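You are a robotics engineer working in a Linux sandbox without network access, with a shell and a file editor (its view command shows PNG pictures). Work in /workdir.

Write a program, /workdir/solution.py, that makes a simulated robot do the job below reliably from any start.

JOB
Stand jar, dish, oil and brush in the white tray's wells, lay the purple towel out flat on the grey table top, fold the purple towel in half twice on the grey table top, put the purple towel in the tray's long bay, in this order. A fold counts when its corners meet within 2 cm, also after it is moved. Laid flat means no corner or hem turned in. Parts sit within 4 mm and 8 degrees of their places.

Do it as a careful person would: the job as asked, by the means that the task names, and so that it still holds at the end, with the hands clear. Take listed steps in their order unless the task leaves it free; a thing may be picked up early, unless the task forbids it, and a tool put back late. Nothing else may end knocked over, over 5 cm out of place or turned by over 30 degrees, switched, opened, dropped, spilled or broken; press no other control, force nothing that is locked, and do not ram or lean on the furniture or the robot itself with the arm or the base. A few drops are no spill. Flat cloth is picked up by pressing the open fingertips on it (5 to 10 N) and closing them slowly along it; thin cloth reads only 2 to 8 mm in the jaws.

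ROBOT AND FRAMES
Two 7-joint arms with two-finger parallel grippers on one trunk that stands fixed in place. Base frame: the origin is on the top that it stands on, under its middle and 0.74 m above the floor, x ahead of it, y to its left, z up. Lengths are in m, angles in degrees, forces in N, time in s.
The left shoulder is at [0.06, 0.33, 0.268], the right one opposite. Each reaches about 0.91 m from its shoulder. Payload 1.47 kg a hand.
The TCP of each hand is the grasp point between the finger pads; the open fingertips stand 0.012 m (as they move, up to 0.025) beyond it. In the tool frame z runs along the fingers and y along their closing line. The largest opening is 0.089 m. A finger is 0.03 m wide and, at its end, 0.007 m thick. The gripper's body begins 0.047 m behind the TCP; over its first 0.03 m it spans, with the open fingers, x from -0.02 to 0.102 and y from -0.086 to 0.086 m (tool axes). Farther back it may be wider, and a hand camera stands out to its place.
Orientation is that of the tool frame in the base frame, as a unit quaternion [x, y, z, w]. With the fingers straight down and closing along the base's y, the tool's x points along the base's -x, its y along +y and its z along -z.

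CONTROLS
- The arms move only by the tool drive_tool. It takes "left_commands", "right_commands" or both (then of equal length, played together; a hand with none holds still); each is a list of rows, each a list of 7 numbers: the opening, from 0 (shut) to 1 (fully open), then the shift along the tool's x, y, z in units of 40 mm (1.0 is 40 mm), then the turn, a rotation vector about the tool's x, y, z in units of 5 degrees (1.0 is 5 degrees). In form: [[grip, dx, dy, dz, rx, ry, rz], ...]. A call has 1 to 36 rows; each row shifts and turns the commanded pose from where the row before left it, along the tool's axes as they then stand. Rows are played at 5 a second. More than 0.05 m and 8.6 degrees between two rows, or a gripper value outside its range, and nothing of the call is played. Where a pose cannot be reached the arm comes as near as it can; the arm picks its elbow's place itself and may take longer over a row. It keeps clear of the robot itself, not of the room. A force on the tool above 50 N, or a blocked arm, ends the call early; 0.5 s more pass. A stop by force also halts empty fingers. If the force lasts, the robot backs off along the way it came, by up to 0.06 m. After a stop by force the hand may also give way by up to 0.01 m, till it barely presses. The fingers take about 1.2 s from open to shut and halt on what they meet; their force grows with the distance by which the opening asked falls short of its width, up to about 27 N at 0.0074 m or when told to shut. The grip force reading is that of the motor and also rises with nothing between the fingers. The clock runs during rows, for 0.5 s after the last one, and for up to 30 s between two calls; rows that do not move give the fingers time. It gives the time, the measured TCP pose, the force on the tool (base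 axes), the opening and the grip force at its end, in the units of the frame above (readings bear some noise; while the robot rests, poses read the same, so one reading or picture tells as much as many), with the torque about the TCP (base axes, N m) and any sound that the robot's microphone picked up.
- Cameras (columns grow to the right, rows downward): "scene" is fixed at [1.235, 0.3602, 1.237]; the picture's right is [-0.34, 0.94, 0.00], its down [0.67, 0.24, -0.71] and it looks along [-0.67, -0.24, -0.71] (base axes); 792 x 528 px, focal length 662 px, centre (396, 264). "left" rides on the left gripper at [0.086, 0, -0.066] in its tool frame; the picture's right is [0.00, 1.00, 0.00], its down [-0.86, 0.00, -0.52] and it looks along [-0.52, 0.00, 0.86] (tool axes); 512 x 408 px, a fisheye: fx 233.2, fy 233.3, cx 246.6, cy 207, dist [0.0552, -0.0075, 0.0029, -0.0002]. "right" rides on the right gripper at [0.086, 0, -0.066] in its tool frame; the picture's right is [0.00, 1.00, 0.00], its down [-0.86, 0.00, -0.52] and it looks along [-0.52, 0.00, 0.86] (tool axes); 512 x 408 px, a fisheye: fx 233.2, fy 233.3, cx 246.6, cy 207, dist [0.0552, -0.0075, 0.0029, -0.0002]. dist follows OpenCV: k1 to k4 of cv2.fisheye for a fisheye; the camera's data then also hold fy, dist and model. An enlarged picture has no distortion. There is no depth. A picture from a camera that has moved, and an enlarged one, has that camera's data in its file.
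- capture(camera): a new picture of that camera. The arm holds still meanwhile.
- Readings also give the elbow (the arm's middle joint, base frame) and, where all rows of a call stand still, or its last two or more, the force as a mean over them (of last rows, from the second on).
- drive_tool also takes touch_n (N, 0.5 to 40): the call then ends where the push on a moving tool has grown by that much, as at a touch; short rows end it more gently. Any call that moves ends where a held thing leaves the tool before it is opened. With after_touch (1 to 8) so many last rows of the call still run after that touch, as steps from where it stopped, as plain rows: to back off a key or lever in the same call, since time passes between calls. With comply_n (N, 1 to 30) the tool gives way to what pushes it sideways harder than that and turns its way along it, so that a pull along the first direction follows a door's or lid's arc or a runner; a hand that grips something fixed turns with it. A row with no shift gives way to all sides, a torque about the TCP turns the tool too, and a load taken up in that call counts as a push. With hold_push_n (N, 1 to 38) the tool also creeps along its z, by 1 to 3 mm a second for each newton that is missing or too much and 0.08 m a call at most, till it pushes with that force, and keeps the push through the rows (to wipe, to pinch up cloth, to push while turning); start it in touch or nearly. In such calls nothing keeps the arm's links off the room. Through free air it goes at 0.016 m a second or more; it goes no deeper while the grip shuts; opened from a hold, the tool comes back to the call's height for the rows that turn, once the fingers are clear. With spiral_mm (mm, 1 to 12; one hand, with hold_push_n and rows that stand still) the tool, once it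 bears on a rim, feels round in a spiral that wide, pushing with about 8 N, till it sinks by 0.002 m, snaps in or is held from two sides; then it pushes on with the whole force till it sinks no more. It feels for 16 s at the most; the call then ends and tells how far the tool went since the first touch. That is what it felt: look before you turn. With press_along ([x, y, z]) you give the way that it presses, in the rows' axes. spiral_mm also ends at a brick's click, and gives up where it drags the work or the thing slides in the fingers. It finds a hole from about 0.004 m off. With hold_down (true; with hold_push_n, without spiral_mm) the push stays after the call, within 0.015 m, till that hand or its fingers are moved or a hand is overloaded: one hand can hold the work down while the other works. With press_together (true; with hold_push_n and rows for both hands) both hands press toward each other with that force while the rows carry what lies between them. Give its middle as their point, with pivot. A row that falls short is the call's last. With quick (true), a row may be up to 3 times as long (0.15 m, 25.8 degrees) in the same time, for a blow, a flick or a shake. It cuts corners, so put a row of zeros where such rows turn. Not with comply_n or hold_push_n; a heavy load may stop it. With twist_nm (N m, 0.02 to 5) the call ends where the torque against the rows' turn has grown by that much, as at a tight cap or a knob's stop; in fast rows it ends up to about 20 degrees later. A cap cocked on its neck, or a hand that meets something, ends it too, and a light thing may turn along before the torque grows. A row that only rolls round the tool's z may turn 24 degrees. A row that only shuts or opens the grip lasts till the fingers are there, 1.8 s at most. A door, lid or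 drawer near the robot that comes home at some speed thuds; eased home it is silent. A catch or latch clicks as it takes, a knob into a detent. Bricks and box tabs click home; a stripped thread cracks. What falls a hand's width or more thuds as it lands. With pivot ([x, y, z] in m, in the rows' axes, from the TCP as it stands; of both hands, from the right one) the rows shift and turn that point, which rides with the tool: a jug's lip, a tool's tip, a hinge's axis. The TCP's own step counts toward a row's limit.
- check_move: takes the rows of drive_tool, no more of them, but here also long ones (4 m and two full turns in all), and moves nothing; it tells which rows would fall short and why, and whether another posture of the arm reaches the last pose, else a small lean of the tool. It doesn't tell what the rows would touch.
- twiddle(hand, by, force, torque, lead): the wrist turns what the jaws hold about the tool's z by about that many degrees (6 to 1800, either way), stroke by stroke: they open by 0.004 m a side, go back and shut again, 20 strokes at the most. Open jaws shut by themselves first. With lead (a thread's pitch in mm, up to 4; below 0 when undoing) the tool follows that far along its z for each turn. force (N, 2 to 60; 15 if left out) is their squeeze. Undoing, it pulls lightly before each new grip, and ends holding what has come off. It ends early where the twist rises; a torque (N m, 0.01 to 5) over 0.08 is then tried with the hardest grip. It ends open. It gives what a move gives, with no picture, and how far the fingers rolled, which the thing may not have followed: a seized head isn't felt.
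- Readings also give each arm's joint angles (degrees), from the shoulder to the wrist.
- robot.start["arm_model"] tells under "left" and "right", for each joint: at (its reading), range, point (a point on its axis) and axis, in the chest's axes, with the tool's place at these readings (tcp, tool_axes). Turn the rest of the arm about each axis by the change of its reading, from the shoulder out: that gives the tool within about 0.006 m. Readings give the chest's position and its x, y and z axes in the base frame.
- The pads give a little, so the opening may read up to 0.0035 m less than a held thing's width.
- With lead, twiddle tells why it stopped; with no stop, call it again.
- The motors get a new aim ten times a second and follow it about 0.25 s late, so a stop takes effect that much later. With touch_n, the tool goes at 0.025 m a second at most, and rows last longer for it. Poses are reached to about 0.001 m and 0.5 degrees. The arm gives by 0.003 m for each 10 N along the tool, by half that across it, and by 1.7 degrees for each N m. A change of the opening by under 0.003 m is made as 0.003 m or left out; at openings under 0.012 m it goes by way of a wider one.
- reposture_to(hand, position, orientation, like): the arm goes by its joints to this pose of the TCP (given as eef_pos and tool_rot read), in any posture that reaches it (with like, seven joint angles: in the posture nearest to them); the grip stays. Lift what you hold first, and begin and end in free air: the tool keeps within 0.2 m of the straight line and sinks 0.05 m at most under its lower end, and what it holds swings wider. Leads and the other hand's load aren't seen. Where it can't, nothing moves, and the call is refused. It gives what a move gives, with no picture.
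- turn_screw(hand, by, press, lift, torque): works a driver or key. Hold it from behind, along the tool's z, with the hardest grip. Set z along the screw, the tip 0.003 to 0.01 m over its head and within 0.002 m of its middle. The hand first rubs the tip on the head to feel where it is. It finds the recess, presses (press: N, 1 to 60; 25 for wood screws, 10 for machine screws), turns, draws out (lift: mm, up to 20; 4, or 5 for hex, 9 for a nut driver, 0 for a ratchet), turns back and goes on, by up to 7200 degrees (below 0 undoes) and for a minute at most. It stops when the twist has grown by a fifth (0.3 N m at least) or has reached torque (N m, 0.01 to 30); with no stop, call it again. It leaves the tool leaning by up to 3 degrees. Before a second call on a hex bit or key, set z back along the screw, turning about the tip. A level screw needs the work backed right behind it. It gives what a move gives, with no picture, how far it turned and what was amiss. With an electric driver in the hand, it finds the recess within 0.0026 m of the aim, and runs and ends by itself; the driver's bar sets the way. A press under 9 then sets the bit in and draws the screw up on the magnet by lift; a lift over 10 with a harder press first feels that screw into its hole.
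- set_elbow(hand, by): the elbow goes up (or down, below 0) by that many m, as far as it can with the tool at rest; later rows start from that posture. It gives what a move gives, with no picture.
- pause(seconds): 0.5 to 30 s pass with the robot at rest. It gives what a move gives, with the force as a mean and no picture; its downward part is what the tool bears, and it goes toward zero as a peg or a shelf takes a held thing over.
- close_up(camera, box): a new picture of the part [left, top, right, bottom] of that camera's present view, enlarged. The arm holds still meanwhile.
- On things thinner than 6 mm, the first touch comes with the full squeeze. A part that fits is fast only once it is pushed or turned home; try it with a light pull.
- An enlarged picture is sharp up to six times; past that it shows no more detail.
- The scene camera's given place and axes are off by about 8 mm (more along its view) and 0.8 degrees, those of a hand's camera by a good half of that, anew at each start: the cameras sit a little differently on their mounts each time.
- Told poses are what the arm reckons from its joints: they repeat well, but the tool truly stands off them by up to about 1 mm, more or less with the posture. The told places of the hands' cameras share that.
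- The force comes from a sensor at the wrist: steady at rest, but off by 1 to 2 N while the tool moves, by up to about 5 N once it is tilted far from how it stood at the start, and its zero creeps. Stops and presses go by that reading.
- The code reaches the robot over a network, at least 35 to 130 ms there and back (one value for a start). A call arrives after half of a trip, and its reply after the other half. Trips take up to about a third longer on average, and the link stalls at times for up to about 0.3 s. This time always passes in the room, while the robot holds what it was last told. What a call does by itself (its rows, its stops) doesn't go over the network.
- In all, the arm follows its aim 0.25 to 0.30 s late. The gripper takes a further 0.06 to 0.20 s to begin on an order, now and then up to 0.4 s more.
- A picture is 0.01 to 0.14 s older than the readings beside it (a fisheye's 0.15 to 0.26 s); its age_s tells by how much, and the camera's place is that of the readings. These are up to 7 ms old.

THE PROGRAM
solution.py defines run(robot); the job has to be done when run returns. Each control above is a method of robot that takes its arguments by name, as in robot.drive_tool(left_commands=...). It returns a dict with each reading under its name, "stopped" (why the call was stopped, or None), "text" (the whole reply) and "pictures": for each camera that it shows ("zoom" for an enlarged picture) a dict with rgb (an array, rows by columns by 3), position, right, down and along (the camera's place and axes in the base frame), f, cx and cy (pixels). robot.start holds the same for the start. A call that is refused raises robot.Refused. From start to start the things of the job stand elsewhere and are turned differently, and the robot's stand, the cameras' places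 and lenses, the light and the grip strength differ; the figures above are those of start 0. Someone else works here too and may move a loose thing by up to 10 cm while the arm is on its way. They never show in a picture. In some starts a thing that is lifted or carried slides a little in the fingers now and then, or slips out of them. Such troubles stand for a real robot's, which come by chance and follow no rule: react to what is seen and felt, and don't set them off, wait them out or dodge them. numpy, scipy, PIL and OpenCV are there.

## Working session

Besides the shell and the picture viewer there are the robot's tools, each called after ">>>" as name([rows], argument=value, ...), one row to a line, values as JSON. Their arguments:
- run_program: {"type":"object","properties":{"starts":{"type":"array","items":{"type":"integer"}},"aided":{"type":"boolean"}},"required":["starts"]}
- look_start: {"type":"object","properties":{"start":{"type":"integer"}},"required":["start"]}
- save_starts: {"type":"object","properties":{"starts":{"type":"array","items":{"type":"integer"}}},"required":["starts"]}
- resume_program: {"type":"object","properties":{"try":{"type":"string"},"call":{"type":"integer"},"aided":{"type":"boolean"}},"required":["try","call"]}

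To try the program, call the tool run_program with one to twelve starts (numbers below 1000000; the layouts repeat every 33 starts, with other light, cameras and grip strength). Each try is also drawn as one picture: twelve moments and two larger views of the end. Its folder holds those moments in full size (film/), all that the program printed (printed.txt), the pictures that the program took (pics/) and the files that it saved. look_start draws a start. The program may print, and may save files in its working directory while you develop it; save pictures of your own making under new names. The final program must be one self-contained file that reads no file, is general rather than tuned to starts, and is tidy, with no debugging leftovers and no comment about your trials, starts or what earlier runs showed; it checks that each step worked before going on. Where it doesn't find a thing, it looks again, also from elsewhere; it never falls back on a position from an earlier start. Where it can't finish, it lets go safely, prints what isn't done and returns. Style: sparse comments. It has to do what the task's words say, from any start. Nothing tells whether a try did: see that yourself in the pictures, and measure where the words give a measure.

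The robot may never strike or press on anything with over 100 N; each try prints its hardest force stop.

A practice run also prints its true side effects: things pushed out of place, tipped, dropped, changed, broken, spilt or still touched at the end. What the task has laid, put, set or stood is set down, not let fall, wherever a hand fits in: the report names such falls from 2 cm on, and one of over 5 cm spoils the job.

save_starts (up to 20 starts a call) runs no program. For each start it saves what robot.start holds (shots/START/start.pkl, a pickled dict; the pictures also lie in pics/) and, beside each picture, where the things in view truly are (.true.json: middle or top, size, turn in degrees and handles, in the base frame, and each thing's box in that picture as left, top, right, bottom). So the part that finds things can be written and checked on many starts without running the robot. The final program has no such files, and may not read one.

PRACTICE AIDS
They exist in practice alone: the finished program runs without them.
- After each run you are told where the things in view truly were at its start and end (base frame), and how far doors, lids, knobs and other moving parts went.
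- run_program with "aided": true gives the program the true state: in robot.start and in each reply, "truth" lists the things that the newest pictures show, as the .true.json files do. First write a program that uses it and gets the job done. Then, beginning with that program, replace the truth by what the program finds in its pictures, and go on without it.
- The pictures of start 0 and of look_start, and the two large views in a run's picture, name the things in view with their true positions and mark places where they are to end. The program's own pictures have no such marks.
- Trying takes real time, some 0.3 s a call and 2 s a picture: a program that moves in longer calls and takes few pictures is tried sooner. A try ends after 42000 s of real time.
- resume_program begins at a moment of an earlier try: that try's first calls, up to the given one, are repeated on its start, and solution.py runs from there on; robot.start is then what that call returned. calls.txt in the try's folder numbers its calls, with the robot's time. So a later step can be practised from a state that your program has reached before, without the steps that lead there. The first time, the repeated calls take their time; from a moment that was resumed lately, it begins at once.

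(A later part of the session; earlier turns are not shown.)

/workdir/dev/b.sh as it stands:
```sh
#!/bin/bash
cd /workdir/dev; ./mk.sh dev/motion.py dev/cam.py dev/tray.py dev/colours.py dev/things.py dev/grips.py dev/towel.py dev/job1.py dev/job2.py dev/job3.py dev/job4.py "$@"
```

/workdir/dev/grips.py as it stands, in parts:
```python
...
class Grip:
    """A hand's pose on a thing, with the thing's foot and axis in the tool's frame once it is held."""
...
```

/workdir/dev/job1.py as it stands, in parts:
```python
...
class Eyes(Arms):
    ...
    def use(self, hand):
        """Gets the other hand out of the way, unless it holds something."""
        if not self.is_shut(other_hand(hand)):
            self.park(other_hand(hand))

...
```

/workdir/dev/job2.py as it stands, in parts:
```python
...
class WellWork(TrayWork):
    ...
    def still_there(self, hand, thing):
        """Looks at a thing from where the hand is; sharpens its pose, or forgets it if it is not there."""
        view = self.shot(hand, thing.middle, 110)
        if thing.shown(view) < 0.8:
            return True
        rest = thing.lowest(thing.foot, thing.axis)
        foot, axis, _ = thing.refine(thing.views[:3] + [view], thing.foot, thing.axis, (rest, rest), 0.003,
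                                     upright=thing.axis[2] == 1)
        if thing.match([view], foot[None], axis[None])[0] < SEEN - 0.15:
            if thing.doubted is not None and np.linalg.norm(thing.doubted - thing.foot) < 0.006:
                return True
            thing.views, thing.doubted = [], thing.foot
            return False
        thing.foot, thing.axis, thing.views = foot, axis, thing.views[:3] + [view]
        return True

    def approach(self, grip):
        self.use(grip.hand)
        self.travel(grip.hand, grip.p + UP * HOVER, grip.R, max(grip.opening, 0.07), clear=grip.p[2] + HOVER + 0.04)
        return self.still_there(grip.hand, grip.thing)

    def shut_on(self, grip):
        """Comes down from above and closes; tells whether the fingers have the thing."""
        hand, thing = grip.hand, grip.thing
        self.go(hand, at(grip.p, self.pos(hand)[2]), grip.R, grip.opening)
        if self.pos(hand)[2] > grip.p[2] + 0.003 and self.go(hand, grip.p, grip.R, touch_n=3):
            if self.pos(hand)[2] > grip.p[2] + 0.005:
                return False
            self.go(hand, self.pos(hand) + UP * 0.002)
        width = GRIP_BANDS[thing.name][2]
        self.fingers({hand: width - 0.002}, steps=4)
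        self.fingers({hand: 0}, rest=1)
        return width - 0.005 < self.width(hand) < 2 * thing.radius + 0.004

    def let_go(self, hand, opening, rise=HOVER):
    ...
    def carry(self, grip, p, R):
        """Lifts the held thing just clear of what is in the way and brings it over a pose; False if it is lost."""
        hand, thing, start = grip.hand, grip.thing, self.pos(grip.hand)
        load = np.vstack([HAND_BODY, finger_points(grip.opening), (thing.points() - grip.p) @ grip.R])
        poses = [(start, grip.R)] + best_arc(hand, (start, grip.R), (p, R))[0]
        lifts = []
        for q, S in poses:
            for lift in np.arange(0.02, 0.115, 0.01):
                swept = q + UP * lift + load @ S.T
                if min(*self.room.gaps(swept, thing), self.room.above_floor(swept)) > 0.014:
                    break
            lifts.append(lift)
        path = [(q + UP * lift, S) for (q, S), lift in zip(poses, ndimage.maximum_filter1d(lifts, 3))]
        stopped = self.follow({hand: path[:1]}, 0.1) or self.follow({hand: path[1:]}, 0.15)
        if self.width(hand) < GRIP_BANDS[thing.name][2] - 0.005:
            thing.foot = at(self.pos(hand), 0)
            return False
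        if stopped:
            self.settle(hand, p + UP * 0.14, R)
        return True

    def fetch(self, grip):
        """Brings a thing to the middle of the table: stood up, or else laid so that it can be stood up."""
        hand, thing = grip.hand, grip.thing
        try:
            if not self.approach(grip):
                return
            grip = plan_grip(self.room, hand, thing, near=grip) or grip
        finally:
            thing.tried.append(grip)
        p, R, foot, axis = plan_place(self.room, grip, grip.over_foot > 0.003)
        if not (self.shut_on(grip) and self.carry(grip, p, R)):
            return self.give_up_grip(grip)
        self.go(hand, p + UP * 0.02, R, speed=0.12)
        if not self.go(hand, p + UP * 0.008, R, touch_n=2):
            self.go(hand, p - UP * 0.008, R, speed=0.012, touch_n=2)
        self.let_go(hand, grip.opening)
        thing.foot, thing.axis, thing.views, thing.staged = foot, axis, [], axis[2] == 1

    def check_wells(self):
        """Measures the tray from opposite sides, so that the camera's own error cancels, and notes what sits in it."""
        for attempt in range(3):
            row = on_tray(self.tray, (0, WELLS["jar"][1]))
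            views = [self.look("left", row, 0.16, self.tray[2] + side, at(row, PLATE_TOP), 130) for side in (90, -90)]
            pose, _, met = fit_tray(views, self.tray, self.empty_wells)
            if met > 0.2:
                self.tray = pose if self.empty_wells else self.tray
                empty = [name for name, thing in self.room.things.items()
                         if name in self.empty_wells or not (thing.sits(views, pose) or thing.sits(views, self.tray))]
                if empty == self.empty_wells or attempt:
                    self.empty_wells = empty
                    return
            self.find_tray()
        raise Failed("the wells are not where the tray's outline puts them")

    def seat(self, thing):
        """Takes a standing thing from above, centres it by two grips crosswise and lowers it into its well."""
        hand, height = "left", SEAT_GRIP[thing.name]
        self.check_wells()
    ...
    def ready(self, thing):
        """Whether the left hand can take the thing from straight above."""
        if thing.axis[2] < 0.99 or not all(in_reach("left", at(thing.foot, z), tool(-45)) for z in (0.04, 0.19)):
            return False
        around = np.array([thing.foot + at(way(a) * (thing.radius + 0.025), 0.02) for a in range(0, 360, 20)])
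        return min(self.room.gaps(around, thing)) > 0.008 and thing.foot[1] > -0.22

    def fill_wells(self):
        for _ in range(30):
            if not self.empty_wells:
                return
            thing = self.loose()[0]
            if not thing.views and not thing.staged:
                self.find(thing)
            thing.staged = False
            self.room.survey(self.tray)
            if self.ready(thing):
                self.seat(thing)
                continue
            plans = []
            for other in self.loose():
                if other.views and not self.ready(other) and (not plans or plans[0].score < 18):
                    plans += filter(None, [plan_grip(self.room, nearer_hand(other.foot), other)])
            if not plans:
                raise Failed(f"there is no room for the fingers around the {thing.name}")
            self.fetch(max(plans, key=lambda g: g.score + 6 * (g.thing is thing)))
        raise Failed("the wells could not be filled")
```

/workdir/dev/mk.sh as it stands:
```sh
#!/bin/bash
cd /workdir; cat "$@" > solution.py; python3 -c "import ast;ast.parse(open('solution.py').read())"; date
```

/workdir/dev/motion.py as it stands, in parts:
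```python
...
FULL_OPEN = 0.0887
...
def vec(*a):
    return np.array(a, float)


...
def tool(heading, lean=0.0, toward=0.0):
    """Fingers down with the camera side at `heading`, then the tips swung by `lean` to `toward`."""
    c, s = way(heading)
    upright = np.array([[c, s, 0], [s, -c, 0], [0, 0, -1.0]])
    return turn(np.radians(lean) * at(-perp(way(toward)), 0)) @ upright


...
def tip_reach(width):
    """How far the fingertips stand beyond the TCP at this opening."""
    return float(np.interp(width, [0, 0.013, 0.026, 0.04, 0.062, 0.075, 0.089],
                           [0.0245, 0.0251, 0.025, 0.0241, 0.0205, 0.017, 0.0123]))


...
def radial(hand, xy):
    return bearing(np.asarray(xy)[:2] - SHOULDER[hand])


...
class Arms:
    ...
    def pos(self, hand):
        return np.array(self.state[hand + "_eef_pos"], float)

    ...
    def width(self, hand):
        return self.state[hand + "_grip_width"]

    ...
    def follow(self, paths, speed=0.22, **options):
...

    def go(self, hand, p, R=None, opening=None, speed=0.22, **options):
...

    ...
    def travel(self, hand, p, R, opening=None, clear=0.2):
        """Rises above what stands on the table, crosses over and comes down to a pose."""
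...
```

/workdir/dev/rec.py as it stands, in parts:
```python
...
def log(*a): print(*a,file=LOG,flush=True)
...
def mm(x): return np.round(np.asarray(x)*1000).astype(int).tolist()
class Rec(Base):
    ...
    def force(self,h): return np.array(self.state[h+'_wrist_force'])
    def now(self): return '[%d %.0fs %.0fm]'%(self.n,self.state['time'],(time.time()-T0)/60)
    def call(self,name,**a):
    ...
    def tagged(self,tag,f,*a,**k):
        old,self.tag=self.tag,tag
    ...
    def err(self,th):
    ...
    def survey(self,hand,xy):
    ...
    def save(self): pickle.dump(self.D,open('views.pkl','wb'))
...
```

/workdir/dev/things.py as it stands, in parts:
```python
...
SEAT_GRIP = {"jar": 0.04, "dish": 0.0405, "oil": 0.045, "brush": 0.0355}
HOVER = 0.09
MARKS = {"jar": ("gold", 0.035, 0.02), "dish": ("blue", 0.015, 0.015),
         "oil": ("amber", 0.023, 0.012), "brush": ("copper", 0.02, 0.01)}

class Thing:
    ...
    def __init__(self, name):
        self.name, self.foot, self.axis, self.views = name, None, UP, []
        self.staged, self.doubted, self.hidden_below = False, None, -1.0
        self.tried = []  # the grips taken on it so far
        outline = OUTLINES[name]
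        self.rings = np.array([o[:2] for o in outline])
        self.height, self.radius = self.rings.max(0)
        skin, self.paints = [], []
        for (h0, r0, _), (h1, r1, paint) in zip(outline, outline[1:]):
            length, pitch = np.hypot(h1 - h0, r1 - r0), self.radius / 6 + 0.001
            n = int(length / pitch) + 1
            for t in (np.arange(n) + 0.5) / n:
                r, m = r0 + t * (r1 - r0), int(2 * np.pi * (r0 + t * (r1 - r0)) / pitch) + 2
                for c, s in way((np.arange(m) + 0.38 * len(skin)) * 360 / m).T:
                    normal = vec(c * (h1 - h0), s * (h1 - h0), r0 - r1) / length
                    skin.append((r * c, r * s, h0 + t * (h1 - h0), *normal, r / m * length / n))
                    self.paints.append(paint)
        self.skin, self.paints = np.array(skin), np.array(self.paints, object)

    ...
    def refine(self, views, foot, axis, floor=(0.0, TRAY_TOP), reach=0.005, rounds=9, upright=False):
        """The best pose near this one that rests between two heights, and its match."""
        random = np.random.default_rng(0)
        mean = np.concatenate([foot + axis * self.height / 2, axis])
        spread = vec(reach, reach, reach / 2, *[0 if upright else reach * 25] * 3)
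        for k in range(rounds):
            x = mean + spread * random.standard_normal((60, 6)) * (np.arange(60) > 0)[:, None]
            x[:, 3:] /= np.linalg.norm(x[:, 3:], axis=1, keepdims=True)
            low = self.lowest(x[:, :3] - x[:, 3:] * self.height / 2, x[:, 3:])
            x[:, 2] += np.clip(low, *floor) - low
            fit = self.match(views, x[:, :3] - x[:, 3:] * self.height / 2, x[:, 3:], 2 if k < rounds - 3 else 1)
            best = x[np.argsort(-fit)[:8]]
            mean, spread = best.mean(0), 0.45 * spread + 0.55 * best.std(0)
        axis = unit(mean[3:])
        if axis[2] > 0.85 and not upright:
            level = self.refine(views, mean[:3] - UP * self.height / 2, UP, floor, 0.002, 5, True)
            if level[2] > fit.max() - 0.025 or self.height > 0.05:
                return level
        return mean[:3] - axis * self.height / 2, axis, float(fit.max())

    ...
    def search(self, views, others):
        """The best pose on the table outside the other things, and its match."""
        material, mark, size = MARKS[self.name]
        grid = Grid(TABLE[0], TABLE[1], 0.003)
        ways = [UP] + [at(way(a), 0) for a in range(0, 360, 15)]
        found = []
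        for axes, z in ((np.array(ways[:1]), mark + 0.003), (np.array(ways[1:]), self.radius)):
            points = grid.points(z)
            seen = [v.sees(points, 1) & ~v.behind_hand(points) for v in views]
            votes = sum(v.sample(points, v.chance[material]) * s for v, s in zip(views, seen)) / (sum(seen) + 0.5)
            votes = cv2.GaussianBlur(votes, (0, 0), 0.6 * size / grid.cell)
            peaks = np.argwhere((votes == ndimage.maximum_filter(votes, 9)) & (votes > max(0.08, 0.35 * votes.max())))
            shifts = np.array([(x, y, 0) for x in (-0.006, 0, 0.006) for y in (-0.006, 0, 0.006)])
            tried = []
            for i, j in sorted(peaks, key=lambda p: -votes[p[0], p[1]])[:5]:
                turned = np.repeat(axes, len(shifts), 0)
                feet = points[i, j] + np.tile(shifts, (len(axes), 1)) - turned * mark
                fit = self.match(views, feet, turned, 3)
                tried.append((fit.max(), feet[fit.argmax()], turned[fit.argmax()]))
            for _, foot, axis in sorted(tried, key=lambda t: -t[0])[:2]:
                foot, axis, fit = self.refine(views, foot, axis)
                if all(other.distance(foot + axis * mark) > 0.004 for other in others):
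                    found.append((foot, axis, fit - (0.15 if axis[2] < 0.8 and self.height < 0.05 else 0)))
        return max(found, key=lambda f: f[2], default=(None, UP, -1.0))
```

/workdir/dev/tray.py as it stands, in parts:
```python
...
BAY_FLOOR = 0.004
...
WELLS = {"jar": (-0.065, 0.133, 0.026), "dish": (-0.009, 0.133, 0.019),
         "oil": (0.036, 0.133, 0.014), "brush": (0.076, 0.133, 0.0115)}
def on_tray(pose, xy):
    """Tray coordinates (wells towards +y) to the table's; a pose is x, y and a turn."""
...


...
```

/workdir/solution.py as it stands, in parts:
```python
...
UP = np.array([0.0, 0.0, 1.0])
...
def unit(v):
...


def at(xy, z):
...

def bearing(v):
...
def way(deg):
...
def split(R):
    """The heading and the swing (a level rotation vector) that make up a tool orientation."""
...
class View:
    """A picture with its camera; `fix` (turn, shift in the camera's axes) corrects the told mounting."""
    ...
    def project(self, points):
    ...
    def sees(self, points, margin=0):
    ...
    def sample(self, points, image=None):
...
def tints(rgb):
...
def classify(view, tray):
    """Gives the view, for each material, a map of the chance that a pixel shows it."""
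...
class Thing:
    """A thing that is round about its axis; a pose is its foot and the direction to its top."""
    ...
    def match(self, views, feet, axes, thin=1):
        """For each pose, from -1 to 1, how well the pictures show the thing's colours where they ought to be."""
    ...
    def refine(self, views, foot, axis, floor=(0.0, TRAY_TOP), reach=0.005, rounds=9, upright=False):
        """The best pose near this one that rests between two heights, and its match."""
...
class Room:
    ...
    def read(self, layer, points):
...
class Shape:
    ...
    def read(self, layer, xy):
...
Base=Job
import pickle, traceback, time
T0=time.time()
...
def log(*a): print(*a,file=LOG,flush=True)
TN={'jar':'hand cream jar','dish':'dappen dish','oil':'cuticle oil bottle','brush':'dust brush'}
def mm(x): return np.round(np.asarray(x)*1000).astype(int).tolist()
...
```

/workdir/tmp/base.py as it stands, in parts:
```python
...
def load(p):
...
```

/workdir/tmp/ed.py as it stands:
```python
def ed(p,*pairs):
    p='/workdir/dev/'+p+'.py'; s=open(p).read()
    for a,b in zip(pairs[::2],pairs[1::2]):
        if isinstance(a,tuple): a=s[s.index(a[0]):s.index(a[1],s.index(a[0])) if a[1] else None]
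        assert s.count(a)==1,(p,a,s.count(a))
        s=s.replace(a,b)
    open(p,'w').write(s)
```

```bash
cd /workdir; sed -n 1,75p runs/070_start24/log.txt | cut -c1-220; cat dev/job1.py
```

```text
calibrated [16 32s 1m] left array([-0.0015, -0.0037, -0.0011, -0.0007,  0.0049, -0.    ])
calibrated [29 56s 2m] right array([ 0.002 , -0.0063, -0.0001, -0.0004, -0.0019,  0.0079])
tray [47 110s 3m] [0.3987 0.26   0.2665] from None
survey [57 124s 3m] [ 0.26 -0.38] | jar e[-1, 0, 1] tilt 15/13 0.67 | dish e[-2, 0, 3] tilt 0/0 0.84 | oil e[-2, 1, 1] tilt 93/90 0.40 | brush e[-2, 1, 2] tilt 88/86 0.63
 hover True jar e[-1, 0, 1] tilt 16/13 0.86
 shut [64 140s 3m] right jar False w 0.0 sc 29 hd -2 lean -29 pitch -45 dz -0.1
survey [77 154s 4m] [ 0.2108 -0.2804] | jar e[-3, 0, 1] tilt 0/0 0.76 | dish e[-4, -2, 0] tilt 0/0 0.57 | oil e[-2, 0, 1] tilt 95/90 0.37 | brush e[-1, 1, 4] tilt 87/86 0.36
 hover True jar e[-2, -1, 1] tilt 0/0 0.84
 shut [84 168s 4m] right jar True w 49.9 sc 31 hd 43 lean -29 pitch -29 dz 0.4
 carried True [404, -16, 31] hd 42 miss [0, 1, 20] j [42. 36.  1. 96. -1. 77.  1.]
wells [99 194s 5m] [0.3985 0.26   0.1885] empty ['jar', 'dish', 'oil', 'brush']
 hover True jar e[0, -1, 0] tilt 0/0 0.84
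!! [112 222s 5m] drive_tool stopped in row 5 (left hand): the held thing left the tool; the commanded pose is now the measured one []
 carried False [333, 393, 45] hd 0 miss [96, -319, 37] j [ 22.  10.  13. 132.  -3.  38.  37.]
survey [125 239s 5m] [0.4291 0.0742] | jar e[-2, 1, 0] tilt 0/0 0.74 | dish e[-4, -2, 0] tilt 0/0 0.57 | oil e[-2, 0, 1] tilt 95/90 0.37 | brush e[-1, 1, 4] tilt 87/86 0.36
wells [131 250s 6m] [0.3984 0.2599 0.2068] empty ['jar', 'dish', 'oil', 'brush']
 hover True jar e[-1, 0, 0] tilt 0/0 0.80
!! [144 279s 6m] drive_tool stopped in row 7 (left hand): the held thing left the tool; the commanded pose is now the measured one []
 carried False [333, 393, 45] hd 0 miss [104, -263, 35] j [ 16.   6.  12. 137.  -2.  37.  30.]
survey [157 296s 6m] [0.4368 0.1295] | jar e[-1, 3, 2] tilt 98/90 0.43 | dish e[-4, -2, 0] tilt 0/0 0.57 | oil e[-2, 0, 1] tilt 95/90 0.37 | brush e[-1, 1, 4] tilt 87/86 0.36
 hover True jar e[-1, 2, 2] tilt 95/90 0.45
 shut [164 313s 7m] left jar True w 49.3 sc 30 hd 90 lean 64 pitch -31 dz 0.5
!! [166 317s 7m] drive_tool stopped in row 8 (left hand): the held thing left the tool; the commanded pose is now the measured one []
 carried False [442, -13, 33] hd 77 miss [-6, 34, 37] j [ 44.  37.   7.  93. -25.  81. 148.]
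survey [180 340s 7m] [0.4351 0.002 ] | jar e[-1, 1, 2] tilt 95/90 0.45 | dish e[-4, -2, 0] tilt 0/0 0.57 | oil e[-2, 0, 1] tilt 95/90 0.37 | brush e[-1, 1, 4] tilt 87/86 0.36
 hover True jar e[-1, 0, 1] tilt 93/90 0.83
 shut [187 357s 8m] right jar True w 49.9 sc 28 hd -100 lean -35 pitch 58 dz -0.2
 carried True [439, -45, 30] hd -85 miss [0, 0, 20] j [ 74.  54. -27.  85. -18.  90. 140.]
wells [203 385s 8m] [0.3984 0.2598 0.2092] empty ['jar', 'dish', 'oil', 'brush']
 hover True jar e[0, 0, 0] tilt 0/0 0.84
 agrees 0.81
wells [231 438s 9m] [0.3983 0.26   0.2373] empty ['dish', 'oil', 'brush'] | jar e[0, 1, 0] tilt 0/0
 hover True dish e[-3, -2, 0] tilt 0/0 0.87
 shut [240 457s 9m] right dish True w 35.7 sc 30 hd 16 lean -15 pitch -15 dz 0.0
 carried True [435, -61, 31] hd 15 miss [-2, 0, 20] j [ 14.  24.  21. 116.  -4.  55.  22.]
wells [255 483s 9m] [0.3983 0.2599 0.2499] empty ['dish', 'oil', 'brush'] | jar e[0, 1, 0] tilt 0/0
 hover True dish e[0, -1, 0] tilt 0/0 0.72
!! [268 513s 10m] drive_tool stopped in row 9 (left hand): the held thing left the tool; the commanded pose is now the measured one []
 carried False [389, 393, 46] hd 0 miss [97, -279, 37] j [ 13.  14.  14. 126.  -5.  40.  30.]
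survey [281 528s 10m] [0.4858 0.1142] | dish e[-1, 0, -2] tilt 0/90 0.71 | oil e[-2, 0, 1] tilt 95/90 0.37 | brush e[-1, 1, 4] tilt 87/86 0.36
wells [287 538s 10m] [0.3984 0.2597 0.2273] empty ['dish', 'oil', 'brush'] | jar e[0, 0, 0] tilt 0/0
 hover True dish e[0, -1, -2] tilt 0/90 0.81
 shut [298 565s 11m] left dish False w 29.5 sc 0 hd 0 lean 0 pitch 0 dz -0.0
survey [312 586s 11m] [0.4977 0.0421] | dish e[-2, -3, -2] tilt 0/90 0.71 | oil e[-2, 0, 1] tilt 95/90 0.37 | brush e[-1, 1, 4] tilt 87/86 0.36
wells [320 601s 11m] [0.3985 0.2599 0.2587] empty ['dish', 'oil', 'brush'] | jar e[0, 1, 0] tilt 0/0
 hover True dish e[-1, -3, -2] tilt 0/90 0.79
 shut [331 627s 12m] left dish False w 29.5 sc 0 hd 0 lean 0 pitch 0 dz -0.4
survey [344 646s 12m] [0.4965 0.0394] | dish e[-2, -3, -1] tilt 0/83 0.69 | oil e[-2, 0, 1] tilt 95/90 0.37 | brush e[-1, 1, 4] tilt 87/86 0.36
wells [352 661s 12m] [0.3986 0.26   0.2604] empty ['dish', 'oil', 'brush'] | jar e[0, 1, 0] tilt 0/0
 hover True dish e[-1, -3, -1] tilt 0/83 0.73
 shut [363 686s 12m] left dish False w 30.1 sc 0 hd 0 lean 0 pitch 0 dz -0.1
survey [376 706s 13m] [0.4892 0.0398] | dish e[-2, -2, -2] tilt 0/90 0.72 | oil e[-2, 0, 1] tilt 95/90 0.37 | brush e[-1, 1, 4] tilt 87/86 0.36
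wells [384 721s 13m] [0.3984 0.26   0.2605] empty ['dish', 'oil', 'brush'] | jar e[0, 1, 0] tilt 0/0
 hover True dish e[-1, -2, -2] tilt 0/90 0.81
 shut [395 747s 13m] left dish False w 30.1 sc 0 hd 0 lean 0 pitch 0 dz -0.2
survey [408 764s 14m] [0.4866 0.038 ] | dish e[-2, -3, -2] tilt 0/90 0.72 | oil e[-2, 0, 1] tilt 95/90 0.37 | brush e[-1, 1, 4] tilt 87/86 0.36
wells [416 778s 14m] [0.3985 0.26   0.2604] empty ['dish', 'oil', 'brush'] | jar e[0, 1, 0] tilt 0/0
 hover True dish e[-1, -3, -2] tilt 0/90 0.80
 shut [427 803s 15m] left dish False w 30.1 sc 0 hd 0 lean 0 pitch 0 dz -0.2
survey [440 822s 15m] [0.4852 0.0344] | dish e[-2, -2, -2] tilt 0/90 0.71 | oil e[-2, 0, 1] tilt 95/90 0.37 | brush e[-1, 1, 4] tilt 87/86 0.36
wells [448 838s 15m] [0.3983 0.2601 0.2031] empty ['dish', 'oil', 'brush'] | jar e[0, 1, 0] tilt 0/0
 hover True dish e[-1, -2, -2] tilt 0/90 0.79
 shut [459 864s 16m] left dish False w 29.5 sc 0 hd 0 lean 0 pitch 0 dz -0.5
survey [472 882s 16m] [0.4808 0.032 ] | dish e[-2, -2, -2] tilt 0/90 0.71 | oil e[-2, 0, 1] tilt 95/90 0.37 | brush e[-1, 1, 4] tilt 87/86 0.36
wells [480 898s 16m] [0.3984 0.26   0.2397] empty ['dish', 'oil', 'brush'] | jar e[0, 1, 0] tilt 0/0
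 hover True dish e[-1, -2, -2] tilt 0/90 0.81
 shut [491 923s 17m] left dish False w 30.1 sc 0 hd 0 lean 0 pitch 0 dz -0.2
survey [504 940s 17m] [0.4796 0.0291] | dish e[-2, -2, -2] tilt 0/90 0.71 | oil e[-2, 0, 1] tilt 95/90 0.37 | brush e[-1, 1, 4] tilt 87/86 0.36
wells [512 954s 18m] [0.3986 0.26   0.267 ] empty ['dish', 'oil', 'brush'] | jar e[0, 1, 0] tilt 0/0
 hover True dish e[-1, -2, -2] tilt 0/90 0.79
 shut [523 980s 18m] left dish False w 30.1 sc 0 hd 0 lean 0 pitch 0 dz 0.0
survey [536 997s 18m] [0.4789 0.0262] | dish e[-2, -3, -2] tilt 0/90 0.71 | oil e[-2, 0, 1] tilt 95/90 0.37 | brush e[-1, 1, 4] tilt 87/86 0.36
wells [544 1011s 19m] [0.3983 0.26   0.2467] empty ['dish', 'oil', 'brush'] | jar e[0, 1, 0] tilt 0/0
 hover True dish e[-1, -3, -2] tilt 0/90 0.79
 shut [555 1037s 19m] left dish False w 30.1 sc 0 hd 0 lean 0 pitch 0 dz 0.3


# ---------------------------------------------------------------- the job

PARK = {"left": vec(0.27, 0.62, 0.3), "right": vec(0.27, -0.62, 0.3)}
TRAY_TO_FILL = vec(0.4, 0.26, 0.0)
TRAY_ASIDE = vec(0.41, 0.42, -90.0)
TURNING_PLACE = vec(0.41, 0.3)
TRAY_ROOM = (vec(0.32, 0.24), vec(0.48, 0.38))  # clear of the left arm's base and the table's edges


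class Eyes(Arms):
    """The arms with their cameras."""

    def __init__(self, robot):
        super().__init__(robot)
        self.fix = {h: np.zeros(6) for h in HANDS}
        self.tray = None

    def shot(self, hand, target=None, half=100):
        if target is None:
            pic = self.call("capture", camera=hand)["pictures"][hand]
        else:
            d = self.rot(hand).T @ (target - self.pos(hand)) - CAMERA
            across = vec(d[1], d @ vec(-0.857, 0, -0.515))
            middle = vec(250, 205) + 240 * unit(across) * np.arctan2(np.linalg.norm(across), d @ vec(-0.515, 0, 0.857))
            middle = np.clip(middle, half, vec(511, 407) - half)
            box = [int(x) for x in (*(middle - half), *(middle + half))]
            pic = self.call("close_up", camera=hand, box=box)["pictures"]["zoom"]
        return classify(View(pic, self.fix[hand], (self.rot(hand), self.width(hand))), self.tray)

    def use(self, hand):
        """Gets the other hand out of the way, unless it holds something."""
        if not self.is_shut(other_hand(hand)):
            self.park(other_hand(hand))

    def look(self, hand, xy, z, heading, target=None, half=130):
        """A picture from over a place, enlarged around a target."""
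        self.use(hand)
        p = handy(hand, xy, z)
        heading = radial(hand, p) + np.clip(wrap(heading - radial(hand, p)), -150, 150)
        self.travel(hand, p, tool(heading), FULL_OPEN, clear=min(z, 0.2))
        self.fingers({hand: FULL_OPEN})
        return self.shot(hand, target, half)

    def park(self, hand):
        if np.linalg.norm(self.pos(hand) - PARK[hand]) > 0.02:
            self.travel(hand, PARK[hand], tool(radial(hand, PARK[hand])))


class TrayWork(Eyes):
    def __init__(self, robot):
        super().__init__(robot)
        self.tray_home = None
        self.empty_wells = list(WELLS)

    def find_tray(self):
        """Looks where the tray was last, then around; gives the picture that showed it."""
        near = [] if self.tray is None else [(self.tray[:2], 0.3, wrap(2 * self.tray[2]) / 2)]
        around = [((0.38, 0.28), 0.36, 0), ((0.38, 0.2), 0.36, 80), ((0.38, 0.36), 0.36, -80), ((0.36, 0.05), 0.36, 0)]
        for xy, z, heading in near + around:
            view = self.look("left", xy, z, heading)
            pose, score = spot_tray(view, self.empty_wells, *(() if len(self.empty_wells) > 2 else (self.tray[2], 80)))
            pose, _, met = fit_tray([view], pose, self.empty_wells)
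            if score > 0.4 and met > (0.5 if self.fix["left"].any() else 0.1):
                self.tray = pose
                return view
        raise Failed("the tray is nowhere to be seen")

    def calibrate(self, hand):
        """Works out how the hand's camera sits on its mount, from the tray seen from several sides."""
        for attempt in range(3):
            middle = handy(hand, self.tray, 0.3)[:2]
            out = radial(hand, middle) - 15 * attempt
            side = perp(way(out))
            stops = [(middle - 0.07 * side, 0.27, out + 90), (middle, 0.19, out), (middle + 0.07 * side, 0.27, out - 90),
                     (middle - 0.04 * way(out), 0.31, out + 140)]
            views = [self.look(hand, *stop) for stop in stops]
            pose, fix, met = fit_tray(views, self.tray, self.empty_wells, calibrate=True)
            if met > 0.66 - 0.07 * attempt and np.abs(fix).max() < 0.03:
                self.fix[hand] = fix
                self.tray = pose if hand == "left" else self.tray
                return
            self.find_tray()
        raise Failed("the tray's outline does not fit the pictures")

    def tray_route(self, goal):
        """Poses that lead to the goal; large turns are made where there is room."""
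        start, swing = self.tray, wrap(goal[2] - self.tray[2])
        end = vec(goal[0], goal[1], start[2] + swing)
        stops = [start, end]
        if abs(swing) > 10:
            stops[1:1] = [at(TURNING_PLACE, start[2]), at(TURNING_PLACE, end[2])]
        route = [start]
        for a, b in zip(stops, stops[1:]):
            n = int(max(np.linalg.norm(b[:2] - a[:2]) / 0.009, abs(b[2] - a[2]) / 2.2)) + 1
            route += [a + (b - a) * k / n for k in range(1, n + 1)]
        return route

    def move_tray(self, goal, free_side=0):
        """Slides the tray by its rim, and notes where it was first taken from."""
        for _ in range(8):
            self.find_tray()
            if np.linalg.norm(self.tray[:2] - goal[:2]) < 0.004 and abs(wrap(self.tray[2] - goal[2])) < 1.5:
                return
            route = self.tray_route(goal)
            options = []
            for side in (1, -1):
                for along in (-0.03, -0.07, 0.03):
                    for flip in (90, -90):
                        path = [(at(on_tray(q, (side * 0.0977, along)), 0.031), tool(q[2] + flip)) for q in route]
                        spare = np.minimum.accumulate([plain_posture("left", *q)[1] for q in path])
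                        n = int(np.sum(spare > 1))
                        if n > 1 and in_reach("left", at(path[0][0], 0.15), path[0][1]):
                            worth = n / len(route) + min(spare[n - 1], 10) / 200 - abs(along + 0.03) / 4 + 0.02 * (side == free_side)
                            options.append((worth, path[:n]))
            if not options:
                raise Failed("the tray's rim is out of reach")
            path = max(options, key=lambda o: o[0])[1]
            p, R = path[0]
            self.travel("left", at(p, 0.075), R, 0.02, clear=0.15)
            if not self.go("left", p, R, touch_n=4):
                self.fingers({"left": 0}, rest=1)
                if 0.002 < self.width("left") < 0.008:
                    self.tray_home = self.tray if self.tray_home is None else self.tray_home
                    self.follow({"left": path[1:]}, 0.08, touch_n=12)
                    self.tray = route[len(path) - 1]
                self.fingers({"left": 0.02}, rest=1)
            self.go("left", at(self.pos("left"), 0.15), speed=0.15)
        raise Failed("the tray would not go to its place")
```

```bash
cd /workdir; cat > tmp/d1.py <<'E'
import pickle,cv2,numpy as np
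D=pickle.load(open('runs/070_start24/views.pkl','rb'))
exec(open('solution.py').read().split('import pickle')[0])
out=[]
for d in D:
    if d['tag'] in('items','hover') and 230<d['n']<345:
        t=[x for x in d['truth'] or [] if x['name']=='dappen dish']
        if not t: continue
        pic=dict(d['pic']); pic['rgb']=cv2.imdecode(pic['jpg'],1)
        v=View(pic,d['fix']); uv=v.project(np.array(t[0]['centre']))
        s=0.04*v.f[0]/np.linalg.norm(v.origin-t[0]['centre'])
        M=np.array([[120/s,0,120-120/s*uv[0]],[0,120/s,120-120/s*uv[1]]])
        im=cv2.warpAffine(v.rgb,M,(240,240),flags=cv2.INTER_CUBIC)
        cv2.putText(im,'%d %s t%s'%(d['n'],d['tag'],t[0]['tilt']),(2,14),0,0.5,(255,0,0)); out.append(im)
        last=t[0]
print(len(out),last)
while len(out)%6: out.append(out[0]*0)
cv2.imwrite('tmp/d1.png',np.vstack([np.hstack(out[i:i+6]) for i in range(0,len(out),6)])[...,::-1])
E
python3 tmp/d1.py
```

```text
13 {'name': 'dappen dish', 'centre': [0.49, 0.043, 0.018], 'size': [0.036, 0.036, 0.03], 'yaw': -172.0, 'tilt': 83, 'foot_top_z': [-0.008, 0.045]}
```

View /workdir/tmp/d1.png

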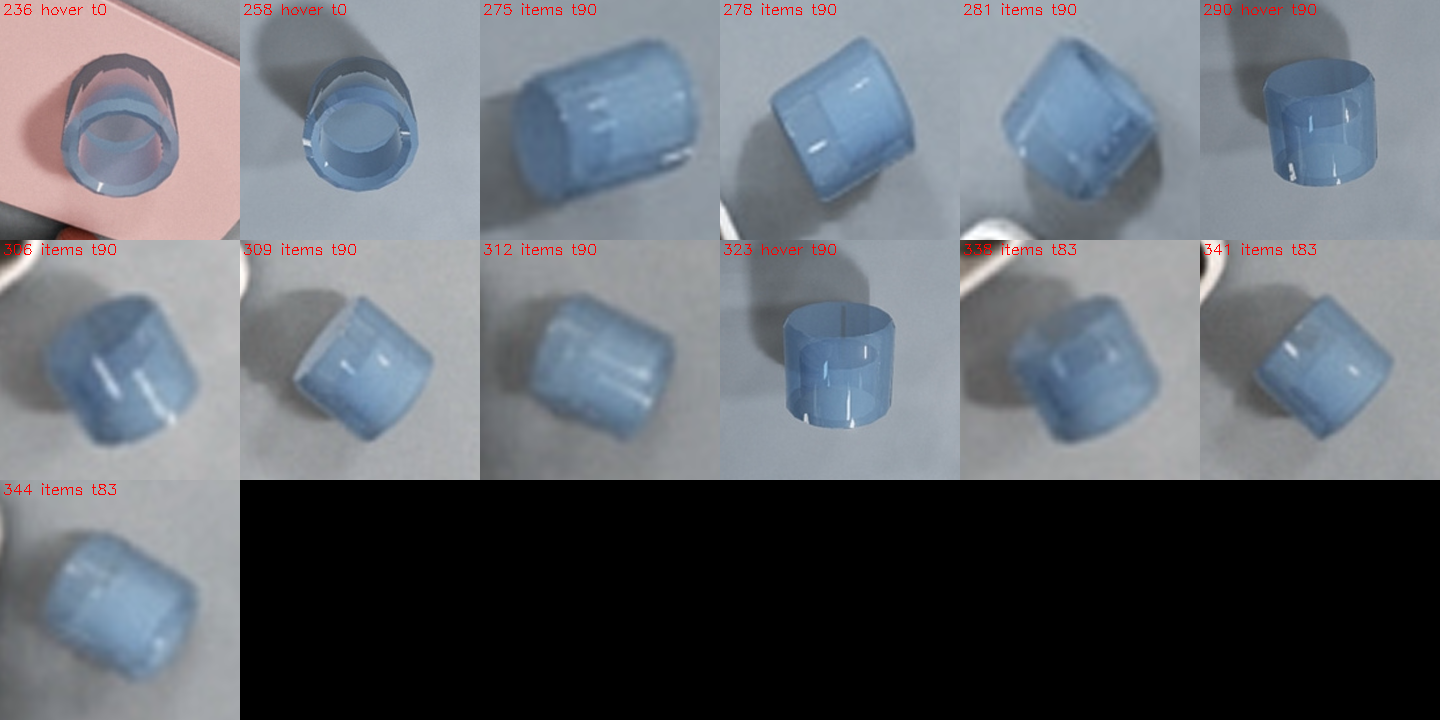

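```bash
cd /workdir; cat > tmp/d2.py <<'E'
import pickle,cv2,numpy as np,glob,sys
exec(open('solution.py').read().split('import pickle')[0])
def views_of(run):
    D=pickle.load(open(run+'/views.pkl','rb')); I=[d for d in D if d['tag']=='items']
    for k in range(0,len(I)-2,3):
        V=[];t=None
        for d in I[k:k+3]:
            pic=dict(d['pic']); pic['rgb']=cv2.imdecode(pic['jpg'],1); h=d['cam']; s=d['state']
            V.append(classify(View(pic,d['fix'],(Rotation.from_quat(s[h+'_tool_rot']).as_matrix(),s[h+'_grip_width'])),d['tray']))
            t=([x for x in d['truth'] or [] if x['name']=='dappen dish'] or [t])[0]
        if t: yield I[k+2]['n'],V,t
th=Thing('dish')
for run in sys.argv[1:]:
  for i,(n,V,t) in enumerate(views_of(run)):
    if i>12: break
    c=np.array(t['centre'])
    if sum(v.sees(c,10) for v in V)<2: continue
    up=th.refine(V,at(c,c[2]-0.015),UP,upright=True)
    ax=np.array([at(way(a),0) for a in range(0,180,15)]); f=th.match(V,at(c,0.018)-ax*0.015,ax); a=ax[f.argmax()]
    ly=th.refine(V,at(c,0.018)-a*0.015,a)
    cue=[]
    for v in V:
        P=ly[0]+np.array([[h] for h in (0.003,0.005,0.007,0.023,0.025,0.027)])*ly[1]
        P=P[:,None]+np.linspace(-0.008,0.008,7)[:,None]*unit(np.cross(ly[1],v.origin-c))
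        tt=tints(v.sample(P)); b=(tt[...,1]-tt[...,0]); cue.append(np.median(b[3:])-np.median(b[:3]))
    print(run[5:],n,'tilt',t['tilt'],'yaw',t['yaw'],'up %.2f lying %.2f'%(up[2],ly[2]),'z %.2f'%ly[1][2],'bear %.0f'%bearing(ly[1]),np.round(cue,2))
E
python3 tmp/d2.py runs/070_start24 $(ls -d runs/070_* runs/069_* | grep -v 070_start24 | while read r; do [ -f $r/views.pkl ] && echo $r; done)
```

```text
070_start24 57 tilt 0 yaw -115.0 up 0.86 lying 0.70 z 0.07 bear 16 [0.08 0.13 0.01]
070_start24 77 tilt 0 yaw -115.0 up 0.57 lying 0.46 z 0.19 bear 123 [ 0.08 -0.02  0.01]
070_start24 281 tilt 90 yaw -175.0 up 0.71 lying 0.77 z 0.02 bear 94 [ 0.06 -0.04 -0.03]
070_start24 312 tilt 90 yaw -180.0 up 0.72 lying 0.77 z -0.02 bear 92 [ 0.03 -0.03  0.02]
070_start24 344 tilt 83 yaw -172.0 up 0.70 lying 0.76 z -0.09 bear 87 [-0.06 -0.08 -0.05]
070_start24 376 tilt 90 yaw -180.0 up 0.72 lying 0.77 z -0.00 bear 91 [ 0.04 -0.02  0.  ]
070_start24 408 tilt 90 yaw -180.0 up 0.72 lying 0.77 z -0.01 bear 91 [ 0.04 -0.03  0.  ]
070_start24 440 tilt 90 yaw -180.0 up 0.71 lying 0.77 z -0.01 bear 91 [ 0.03 -0.04 -0.01]
070_start24 472 tilt 90 yaw -180.0 up 0.71 lying 0.76 z -0.02 bear 91 [ 0.02 -0.05 -0.  ]
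070_start24 504 tilt 90 yaw -180.0 up 0.72 lying 0.77 z -0.01 bear 91 [ 0.01 -0.05  0.01]
069_start11 56 tilt 0 yaw -84.0 up 0.84 lying 0.67 z -0.20 bear 42 [-0.04 -0.04 -0.13]
069_start13 55 tilt 21 yaw 94.0 up 0.69 lying 0.72 z -0.07 bear 79 [ 0.12 -0.06 -0.03]
069_start15 55 tilt 14 yaw -28.0 up 0.84 lying 0.76 z 0.00 bear 4 [-0.   -0.03 -0.1 ]
069_start17 56 tilt 19 yaw -5.0 up 0.84 lying 0.80 z 0.00 bear -7 [-0.05 -0.04 -0.01]
069_start18 57 tilt 0 yaw -88.0 up 0.81 lying 0.74 z 0.13 bear 24 [0.11 0.16 0.24]
069_start22 55 tilt 14 yaw -176.0 up 0.89 lying 0.82 z 0.03 bear -1 [-0.05 -0.03 -0.05]
069_start22 269 tilt 0 yaw -172.0 up 0.00 lying 0.00 z 0.11 bear 68 [-0.35 -0.07 -0.02]
069_start22 278 tilt 0 yaw -172.0 up 0.32 lying 0.36 z -0.04 bear 2 [0.14 0.09 0.07]
069_start22 287 tilt 0 yaw -172.0 up 0.13 lying 0.25 z -0.38 bear 54 [ 0.05 -0.01  0.08]
069_start6 57 tilt 16 yaw -94.0 up 0.83 lying 0.72 z 0.07 bear 82 [-0.02  0.2  -0.04]
069_start7 55 tilt 0 yaw 76.0 up 0.86 lying 0.68 z 0.09 bear 23 [0.04 0.02 0.09]
070_start11 56 tilt 0 yaw -84.0 up 0.84 lying 0.67 z -0.19 bear 43 [-0.04 -0.04 -0.12]
070_start17 56 tilt 19 yaw -5.0 up 0.84 lying 0.80 z -0.00 bear -7 [-0.07 -0.03  0.  ]
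070_start20 69 tilt 17 yaw 121.0 up 0.64 lying 0.64 z 0.05 bear 33 [-0.06 -0.03 -0.02]
070_start21 57 tilt 0 yaw 108.0 up 0.82 lying 0.70 z 0.05 bear -9 [0.13 0.14 0.03]
070_start22 55 tilt 14 yaw -176.0 up 0.88 lying 0.82 z 0.04 bear 0 [-0.07 -0.04 -0.04]
070_start23 57 tilt 0 yaw 94.0 up 0.85 lying 0.69 z 0.34 bear 40 [ 0.07 -0.05 -0.01]
070_start23 77 tilt 0 yaw 94.0 up 0.72 lying 0.57 z -0.09 bear -16 [-0.01  0.    0.1 ]
070_start23 99 tilt 0 yaw 94.0 up 0.27 lying 0.23 z 0.21 bear 114 [0.   0.23 0.04]
070_start23 131 tilt 0 yaw 94.0 up 0.33 lying 0.28 z 0.25 bear 111 [ 0.24 -0.04  0.06]
070_start25 57 tilt 0 yaw 173.0 up 0.84 lying 0.67 z -0.07 bear -7 [0.14 0.16 0.08]
070_start25 100 tilt 0 yaw 173.0 up 0.03 lying 0.03 z -0.28 bear 137 [0.   0.03 0.34]
070_start26 56 tilt 0 yaw 63.0 up 0.82 lying 0.74 z 0.04 bear -6 [0.1  0.11 0.07]
070_start6 57 tilt 16 yaw -94.0 up 0.81 lying 0.71 z 0.06 bear 82 [-0.01  0.13 -0.03]
```

```bash
cd /workdir; grep -n "def tips_at" -A6 dev/towel.py; cat dev/base.py; cat > dev/e36.py <<'E'
def setup(robot,C):
    A=C(robot)
    A.fix={'left':vec(-0.0015,-0.0037,-0.0011,-0.0007,0.0049,0),'right':vec(0.002,-0.0063,-0.0001,-0.0004,-0.0019,0.0079)}
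    A.tray=vec(0.3983,0.2599,0.25); A.empty_wells=['dish','oil','brush']
    return A
def run(robot):
    A=setup(robot,Rec); h='left'; th=A.room.things['dish']
    try:
        A.survey('right',vec(0.435,-0.061)); print(A.err(th))
        for lean,dx in ((40,0),(40,0.003),(40,-0.003)):
            hd=radial(h,th.foot); R=tool(hd,lean,hd); corner=R@vec(-0.015,0,0.0245)
            top=th.foot+UP*th.height+at(way(hd),0)*dx
            A.use(h); A.travel(h,top-corner+UP*0.02,R,0.0,clear=0.1)
            s=A.go(h,top-corner-UP*0.016,R,touch_n=2,speed=0.012)
            print(lean,dx,bool(s),'depth',mm(top-corner-A.pos(h)),A.force(h))
            A.call('close_up',camera='scene',box=[230,230,390,350]); print(A.T['dappen dish'])
            A.go(h,A.pos(h)+UP*0.05)
    except Exception: print(traceback.format_exc()[-500:])
E
dev/b.sh dev/base.py dev/rec.py dev/e36.py
```

```text
161:def tips_at(xy, z, R):
162-    """The pose that has the shut fingertips at a place."""
163-    return at(xy, z) - R[:, 2] * 0.025, R
Base=Job
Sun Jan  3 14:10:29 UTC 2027
```

>>> resume_program(try="070_start24", call=255, aided=true)

```text
start 24: the program ran to its end; ended at 501 s after 12 calls; force stops 0; side effects: none; picture: runs/071_start24/film.png
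truly, at the start (base frame, m): manicure tray middle [0.437, 0.32, 0.009], turned -153.0 degrees; hand cream jar middle [0.212, -0.28, 0.024], turned -122.0 degrees; dappen dish middle [0.282, -0.425, 0.021], turned -115.0 degrees; cuticle oil bottle middle [0.173, -0.387, 0.013], turned 91.0 degrees; dust brush middle [0.179, -0.439, 0.012], turned -102.0 degrees; purple towel middle [0.444, -0.346, 0.022], its own corners [[0.348, -0.293, 0.027], [0.559, -0.282, 0.004], [0.471, -0.456, 0.003], [0.422, -0.273, 0.007]], 27% lying open; grey table top top [0.225, -0.05, 0.0], turned 90.0 degrees; tray's long bay top [0.42, 0.352, 0.004], turned -153.0 degrees; care board middle [0.265, -0.37, 0.003], turned 90.0 degrees
truly, at the end (base frame, m): manicure tray middle [0.399, 0.259, 0.009], turned 0.0 degrees; hand cream jar middle [0.333, 0.392, 0.023], turned -113.0 degrees; dappen dish middle [0.443, -0.059, 0.015], turned -115.0 degrees; cuticle oil bottle middle [0.173, -0.387, 0.013], turned 91.0 degrees; dust brush middle [0.179, -0.439, 0.012], turned -102.0 degrees; purple towel middle [0.444, -0.346, 0.022], its own corners [[0.348, -0.293, 0.027], [0.559, -0.282, 0.004], [0.471, -0.456, 0.003], [0.422, -0.273, 0.007]], 27% lying open; grey table top top [0.225, -0.05, 0.0], turned 90.0 degrees; tray's long bay top [0.4, 0.223, 0.004], turned 0.0 degrees; care board middle [0.265, -0.37, 0.003], turned 90.0 degrees
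668, in search
    if all(other.distance(foot + axis * mark) > 0.004 for other in others):
       ~~~^^^^^^^^^^^^^^^^^^^^^^^^^^^^^^^^^^^^^^^^^^^^^^^^^^^^^^^^^^^^^^^^
  File "solution.py", line 668, in <genexpr>
    if all(other.distance(foot + axis * mark) > 0.004 for other in others):
           ~~~~~~~~~~~~~~^^^^^^^^^^^^^^^^^^^^
  File "solution.py", line 585, in distance
    d = points - self.foot
        ~~~~~~~^~~~~~~~~~~
TypeError: unsupported operand type(s) for -: 'float' and 'NoneType'
```

```bash
cd /workdir; cat > tmp/e.py <<'E'
exec(open('/workdir/tmp/ed.py').read())
ed('things','''        self.staged, self.doubted, self.hidden_below = False, None, -1.0
''','''        self.staged, self.fell, self.doubted, self.hidden_below = False, False, None, -1.0
''','''        skin, self.paints = [], []
''','''        self.squat = self.height < 0.05
        self.upright_odds = 1  # a squat thing looks much the same lying: from -1 (felt to lie) to 1 (taken to stand)
        skin, self.paints = [], []
''','''if level[2] > fit.max() - 0.025 or self.height > 0.05:''','''if level[2] > fit.max() - 0.025 or not self.squat:''',
'''fit - (0.15 if axis[2] < 0.8 and self.height < 0.05 else 0)))
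        return max(found, key=lambda f: f[2], default=(None, UP, -1.0))''','''fit - 0.15 * self.upright_odds * (self.squat and axis[2] < 0.8)))
        foot, axis, fit = max(found, key=lambda f: f[2], default=(np.zeros(3), UP, -1.0))
        if self.name in SEE_THROUGH and axis @ self.axis < -0.7:
            return foot + axis * self.height, -axis, fit
        return foot, axis, fit''',
'''HOVER = 0.09
''','''HOVER = 0.09
SEE_THROUGH = ("dish",)  # the pictures do not tell its ends apart
''')
ed('job2','upright=thing.axis[2] == 1)','upright=abs(thing.axis[2]) == 1)',
'''        return width - 0.005 < self.width(hand) < 2 * thing.radius + 0.004
''','''        if thing.squat and abs(self.width(hand) - thing.height) < 0.002:
            thing.fell, thing.upright_odds = True, -1
            return False
        return width - 0.005 < self.width(hand) < 2 * thing.radius + 0.004
''','''            thing.foot = at(self.pos(hand), 0)
''','''            thing.foot, thing.axis, thing.fell, thing.upright_odds = at(self.pos(hand), 0), UP, True, 0
''','''thing.views, thing.staged = foot, axis, [], axis[2] == 1
''','''thing.views, thing.staged = foot, axis, [], axis[2] == 1
        thing.upright_odds = 1 if thing.staged else -1

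    def feel_top(self, thing):
        """A corner of the fingertips feels whether a standing vessel has its opening at the top."""
        heading = radial("left", thing.foot)
        if not self.approach(Grip("left", thing, thing.foot + UP * SEAT_GRIP[thing.name], tool(heading), FULL_OPEN)):
            return
        R = tool(heading, 35, heading)
        brim = thing.foot + UP * thing.height - R @ vec(-0.015, 0, tip_reach(0))
        self.follow({"left": [(brim + UP * 0.06, R, 0), (brim + UP * 0.015, R)]}, 0.1)
        self.go("left", brim - UP * 0.007, R, speed=0.012, touch_n=2)
        sunk = brim[2] - self.pos("left")[2]
        self.follow({"left": [(brim + UP * 0.05, R), (brim + UP * 0.11, tool(heading), FULL_OPEN)]}, 0.1)
        if sunk < -0.003:
            thing.views, thing.upright_odds = [], -1
            return
        thing.fell = False
        if sunk < 0.0045:
            thing.foot, thing.axis = thing.foot + UP * thing.height, -UP
''','''            if self.ready(thing):
                self.seat(thing)
                continue
''','''            if self.ready(thing):
                (self.feel_top if thing.fell and thing.name in SEE_THROUGH else self.seat)(thing)
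                continue
''','for _ in range(30):','for _ in range(40):')
E
python3 tmp/e.py; cat > dev/e36.py <<'E'
def setup(robot,C):
    A=C(robot)
    A.fix={'left':vec(-0.0015,-0.0037,-0.0011,-0.0007,0.0049,0),'right':vec(0.002,-0.0063,-0.0001,-0.0004,-0.0019,0.0079)}
    A.tray=vec(0.3983,0.2599,0.25); A.empty_wells=['dish','oil','brush']
    A.room.things['jar'].foot=at(on_tray(A.tray,WELLS['jar'][:2]),BAY_FLOOR)
    return A
class Stop(Exception): pass
class X(Rec):
    def go(self,h,p,*a,**k):
        r=super().go(h,p,*a,**k)
        if self.tag=='feel' and k.get('touch_n'): log(' FEEL',self.now(),bool(r),'sunk',mm(p[2]+0.007-self.pos(h)[2]),self.force(h),self.T['dappen dish']['tilt'])
        return r
    def feel_top(self,t): self.tagged('feel',super().feel_top,t)
    def seat(self,t):
        super().seat(t)
        if 'dish' not in self.empty_wells: raise Stop
def run(robot):
    A=setup(robot,X); A.limit=1400; th=A.room.things['dish']
    try:
        prep(A,th); A.fill_wells()
    except Stop: pass
    except Exception: print(traceback.format_exc()[-500:])
    finally: A.save()
def prep(A,th):
    A.survey('right',vec(0.26,-0.38)); A.survey('right',vec(0.435,-0.061)); A.room.survey(A.tray); A.feel_top(th)
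    th.foot,th.axis,th.fell=th.foot+UP*th.height,-UP,True
E
dev/b.sh dev/base.py dev/rec.py dev/e36.py
```

```text
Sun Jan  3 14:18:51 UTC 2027
```

>>> resume_program(try="070_start24", call=255, aided=true)

```text
start 24: the program ran to its end; ended at 807 s after 182 calls; force stops 0; side effects: none; picture: runs/072_start24/film.png
truly, at the start (base frame, m): manicure tray middle [0.437, 0.32, 0.009], turned -153.0 degrees; hand cream jar middle [0.212, -0.28, 0.024], turned -122.0 degrees; dappen dish middle [0.282, -0.425, 0.021], turned -115.0 degrees; cuticle oil bottle middle [0.173, -0.387, 0.013], turned 91.0 degrees; dust brush middle [0.179, -0.439, 0.012], turned -102.0 degrees; purple towel middle [0.444, -0.346, 0.022], its own corners [[0.348, -0.293, 0.027], [0.559, -0.282, 0.004], [0.471, -0.456, 0.003], [0.422, -0.273, 0.007]], 27% lying open; grey table top top [0.225, -0.05, 0.0], turned 90.0 degrees; tray's long bay top [0.42, 0.352, 0.004], turned -153.0 degrees; care board middle [0.265, -0.37, 0.003], turned 90.0 degrees
truly, at the end (base frame, m): manicure tray middle [0.399, 0.259, 0.009], turned 0.0 degrees; hand cream jar middle [0.333, 0.392, 0.023], turned -113.0 degrees; dappen dish middle [0.475, 0.131, 0.022], turned -178.0 degrees; cuticle oil bottle middle [0.4, -0.023, 0.013], turned -8.0 degrees; dust brush middle [0.519, 0.018, 0.012], turned 154.0 degrees; purple towel middle [0.444, -0.346, 0.022], its own corners [[0.348, -0.293, 0.027], [0.559, -0.282, 0.004], [0.471, -0.456, 0.003], [0.422, -0.273, 0.007]], 27% lying open; grey table top top [0.225, -0.05, 0.0], turned 90.0 degrees; tray's long bay top [0.4, 0.223, 0.004], turned 0.0 degrees
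Traceback (most recent call last):
  File "solution.py", line 1897, in run
    prep(A,th); A.fill_wells()
                ~~~~~~~~~~~~^^
  File "solution.py", line 1367, in fill_wells
    raise Failed(f"there is no room for the fingers around the {thing.name}")
<run_path>.Failed: there is no room for the fingers around the dish
```

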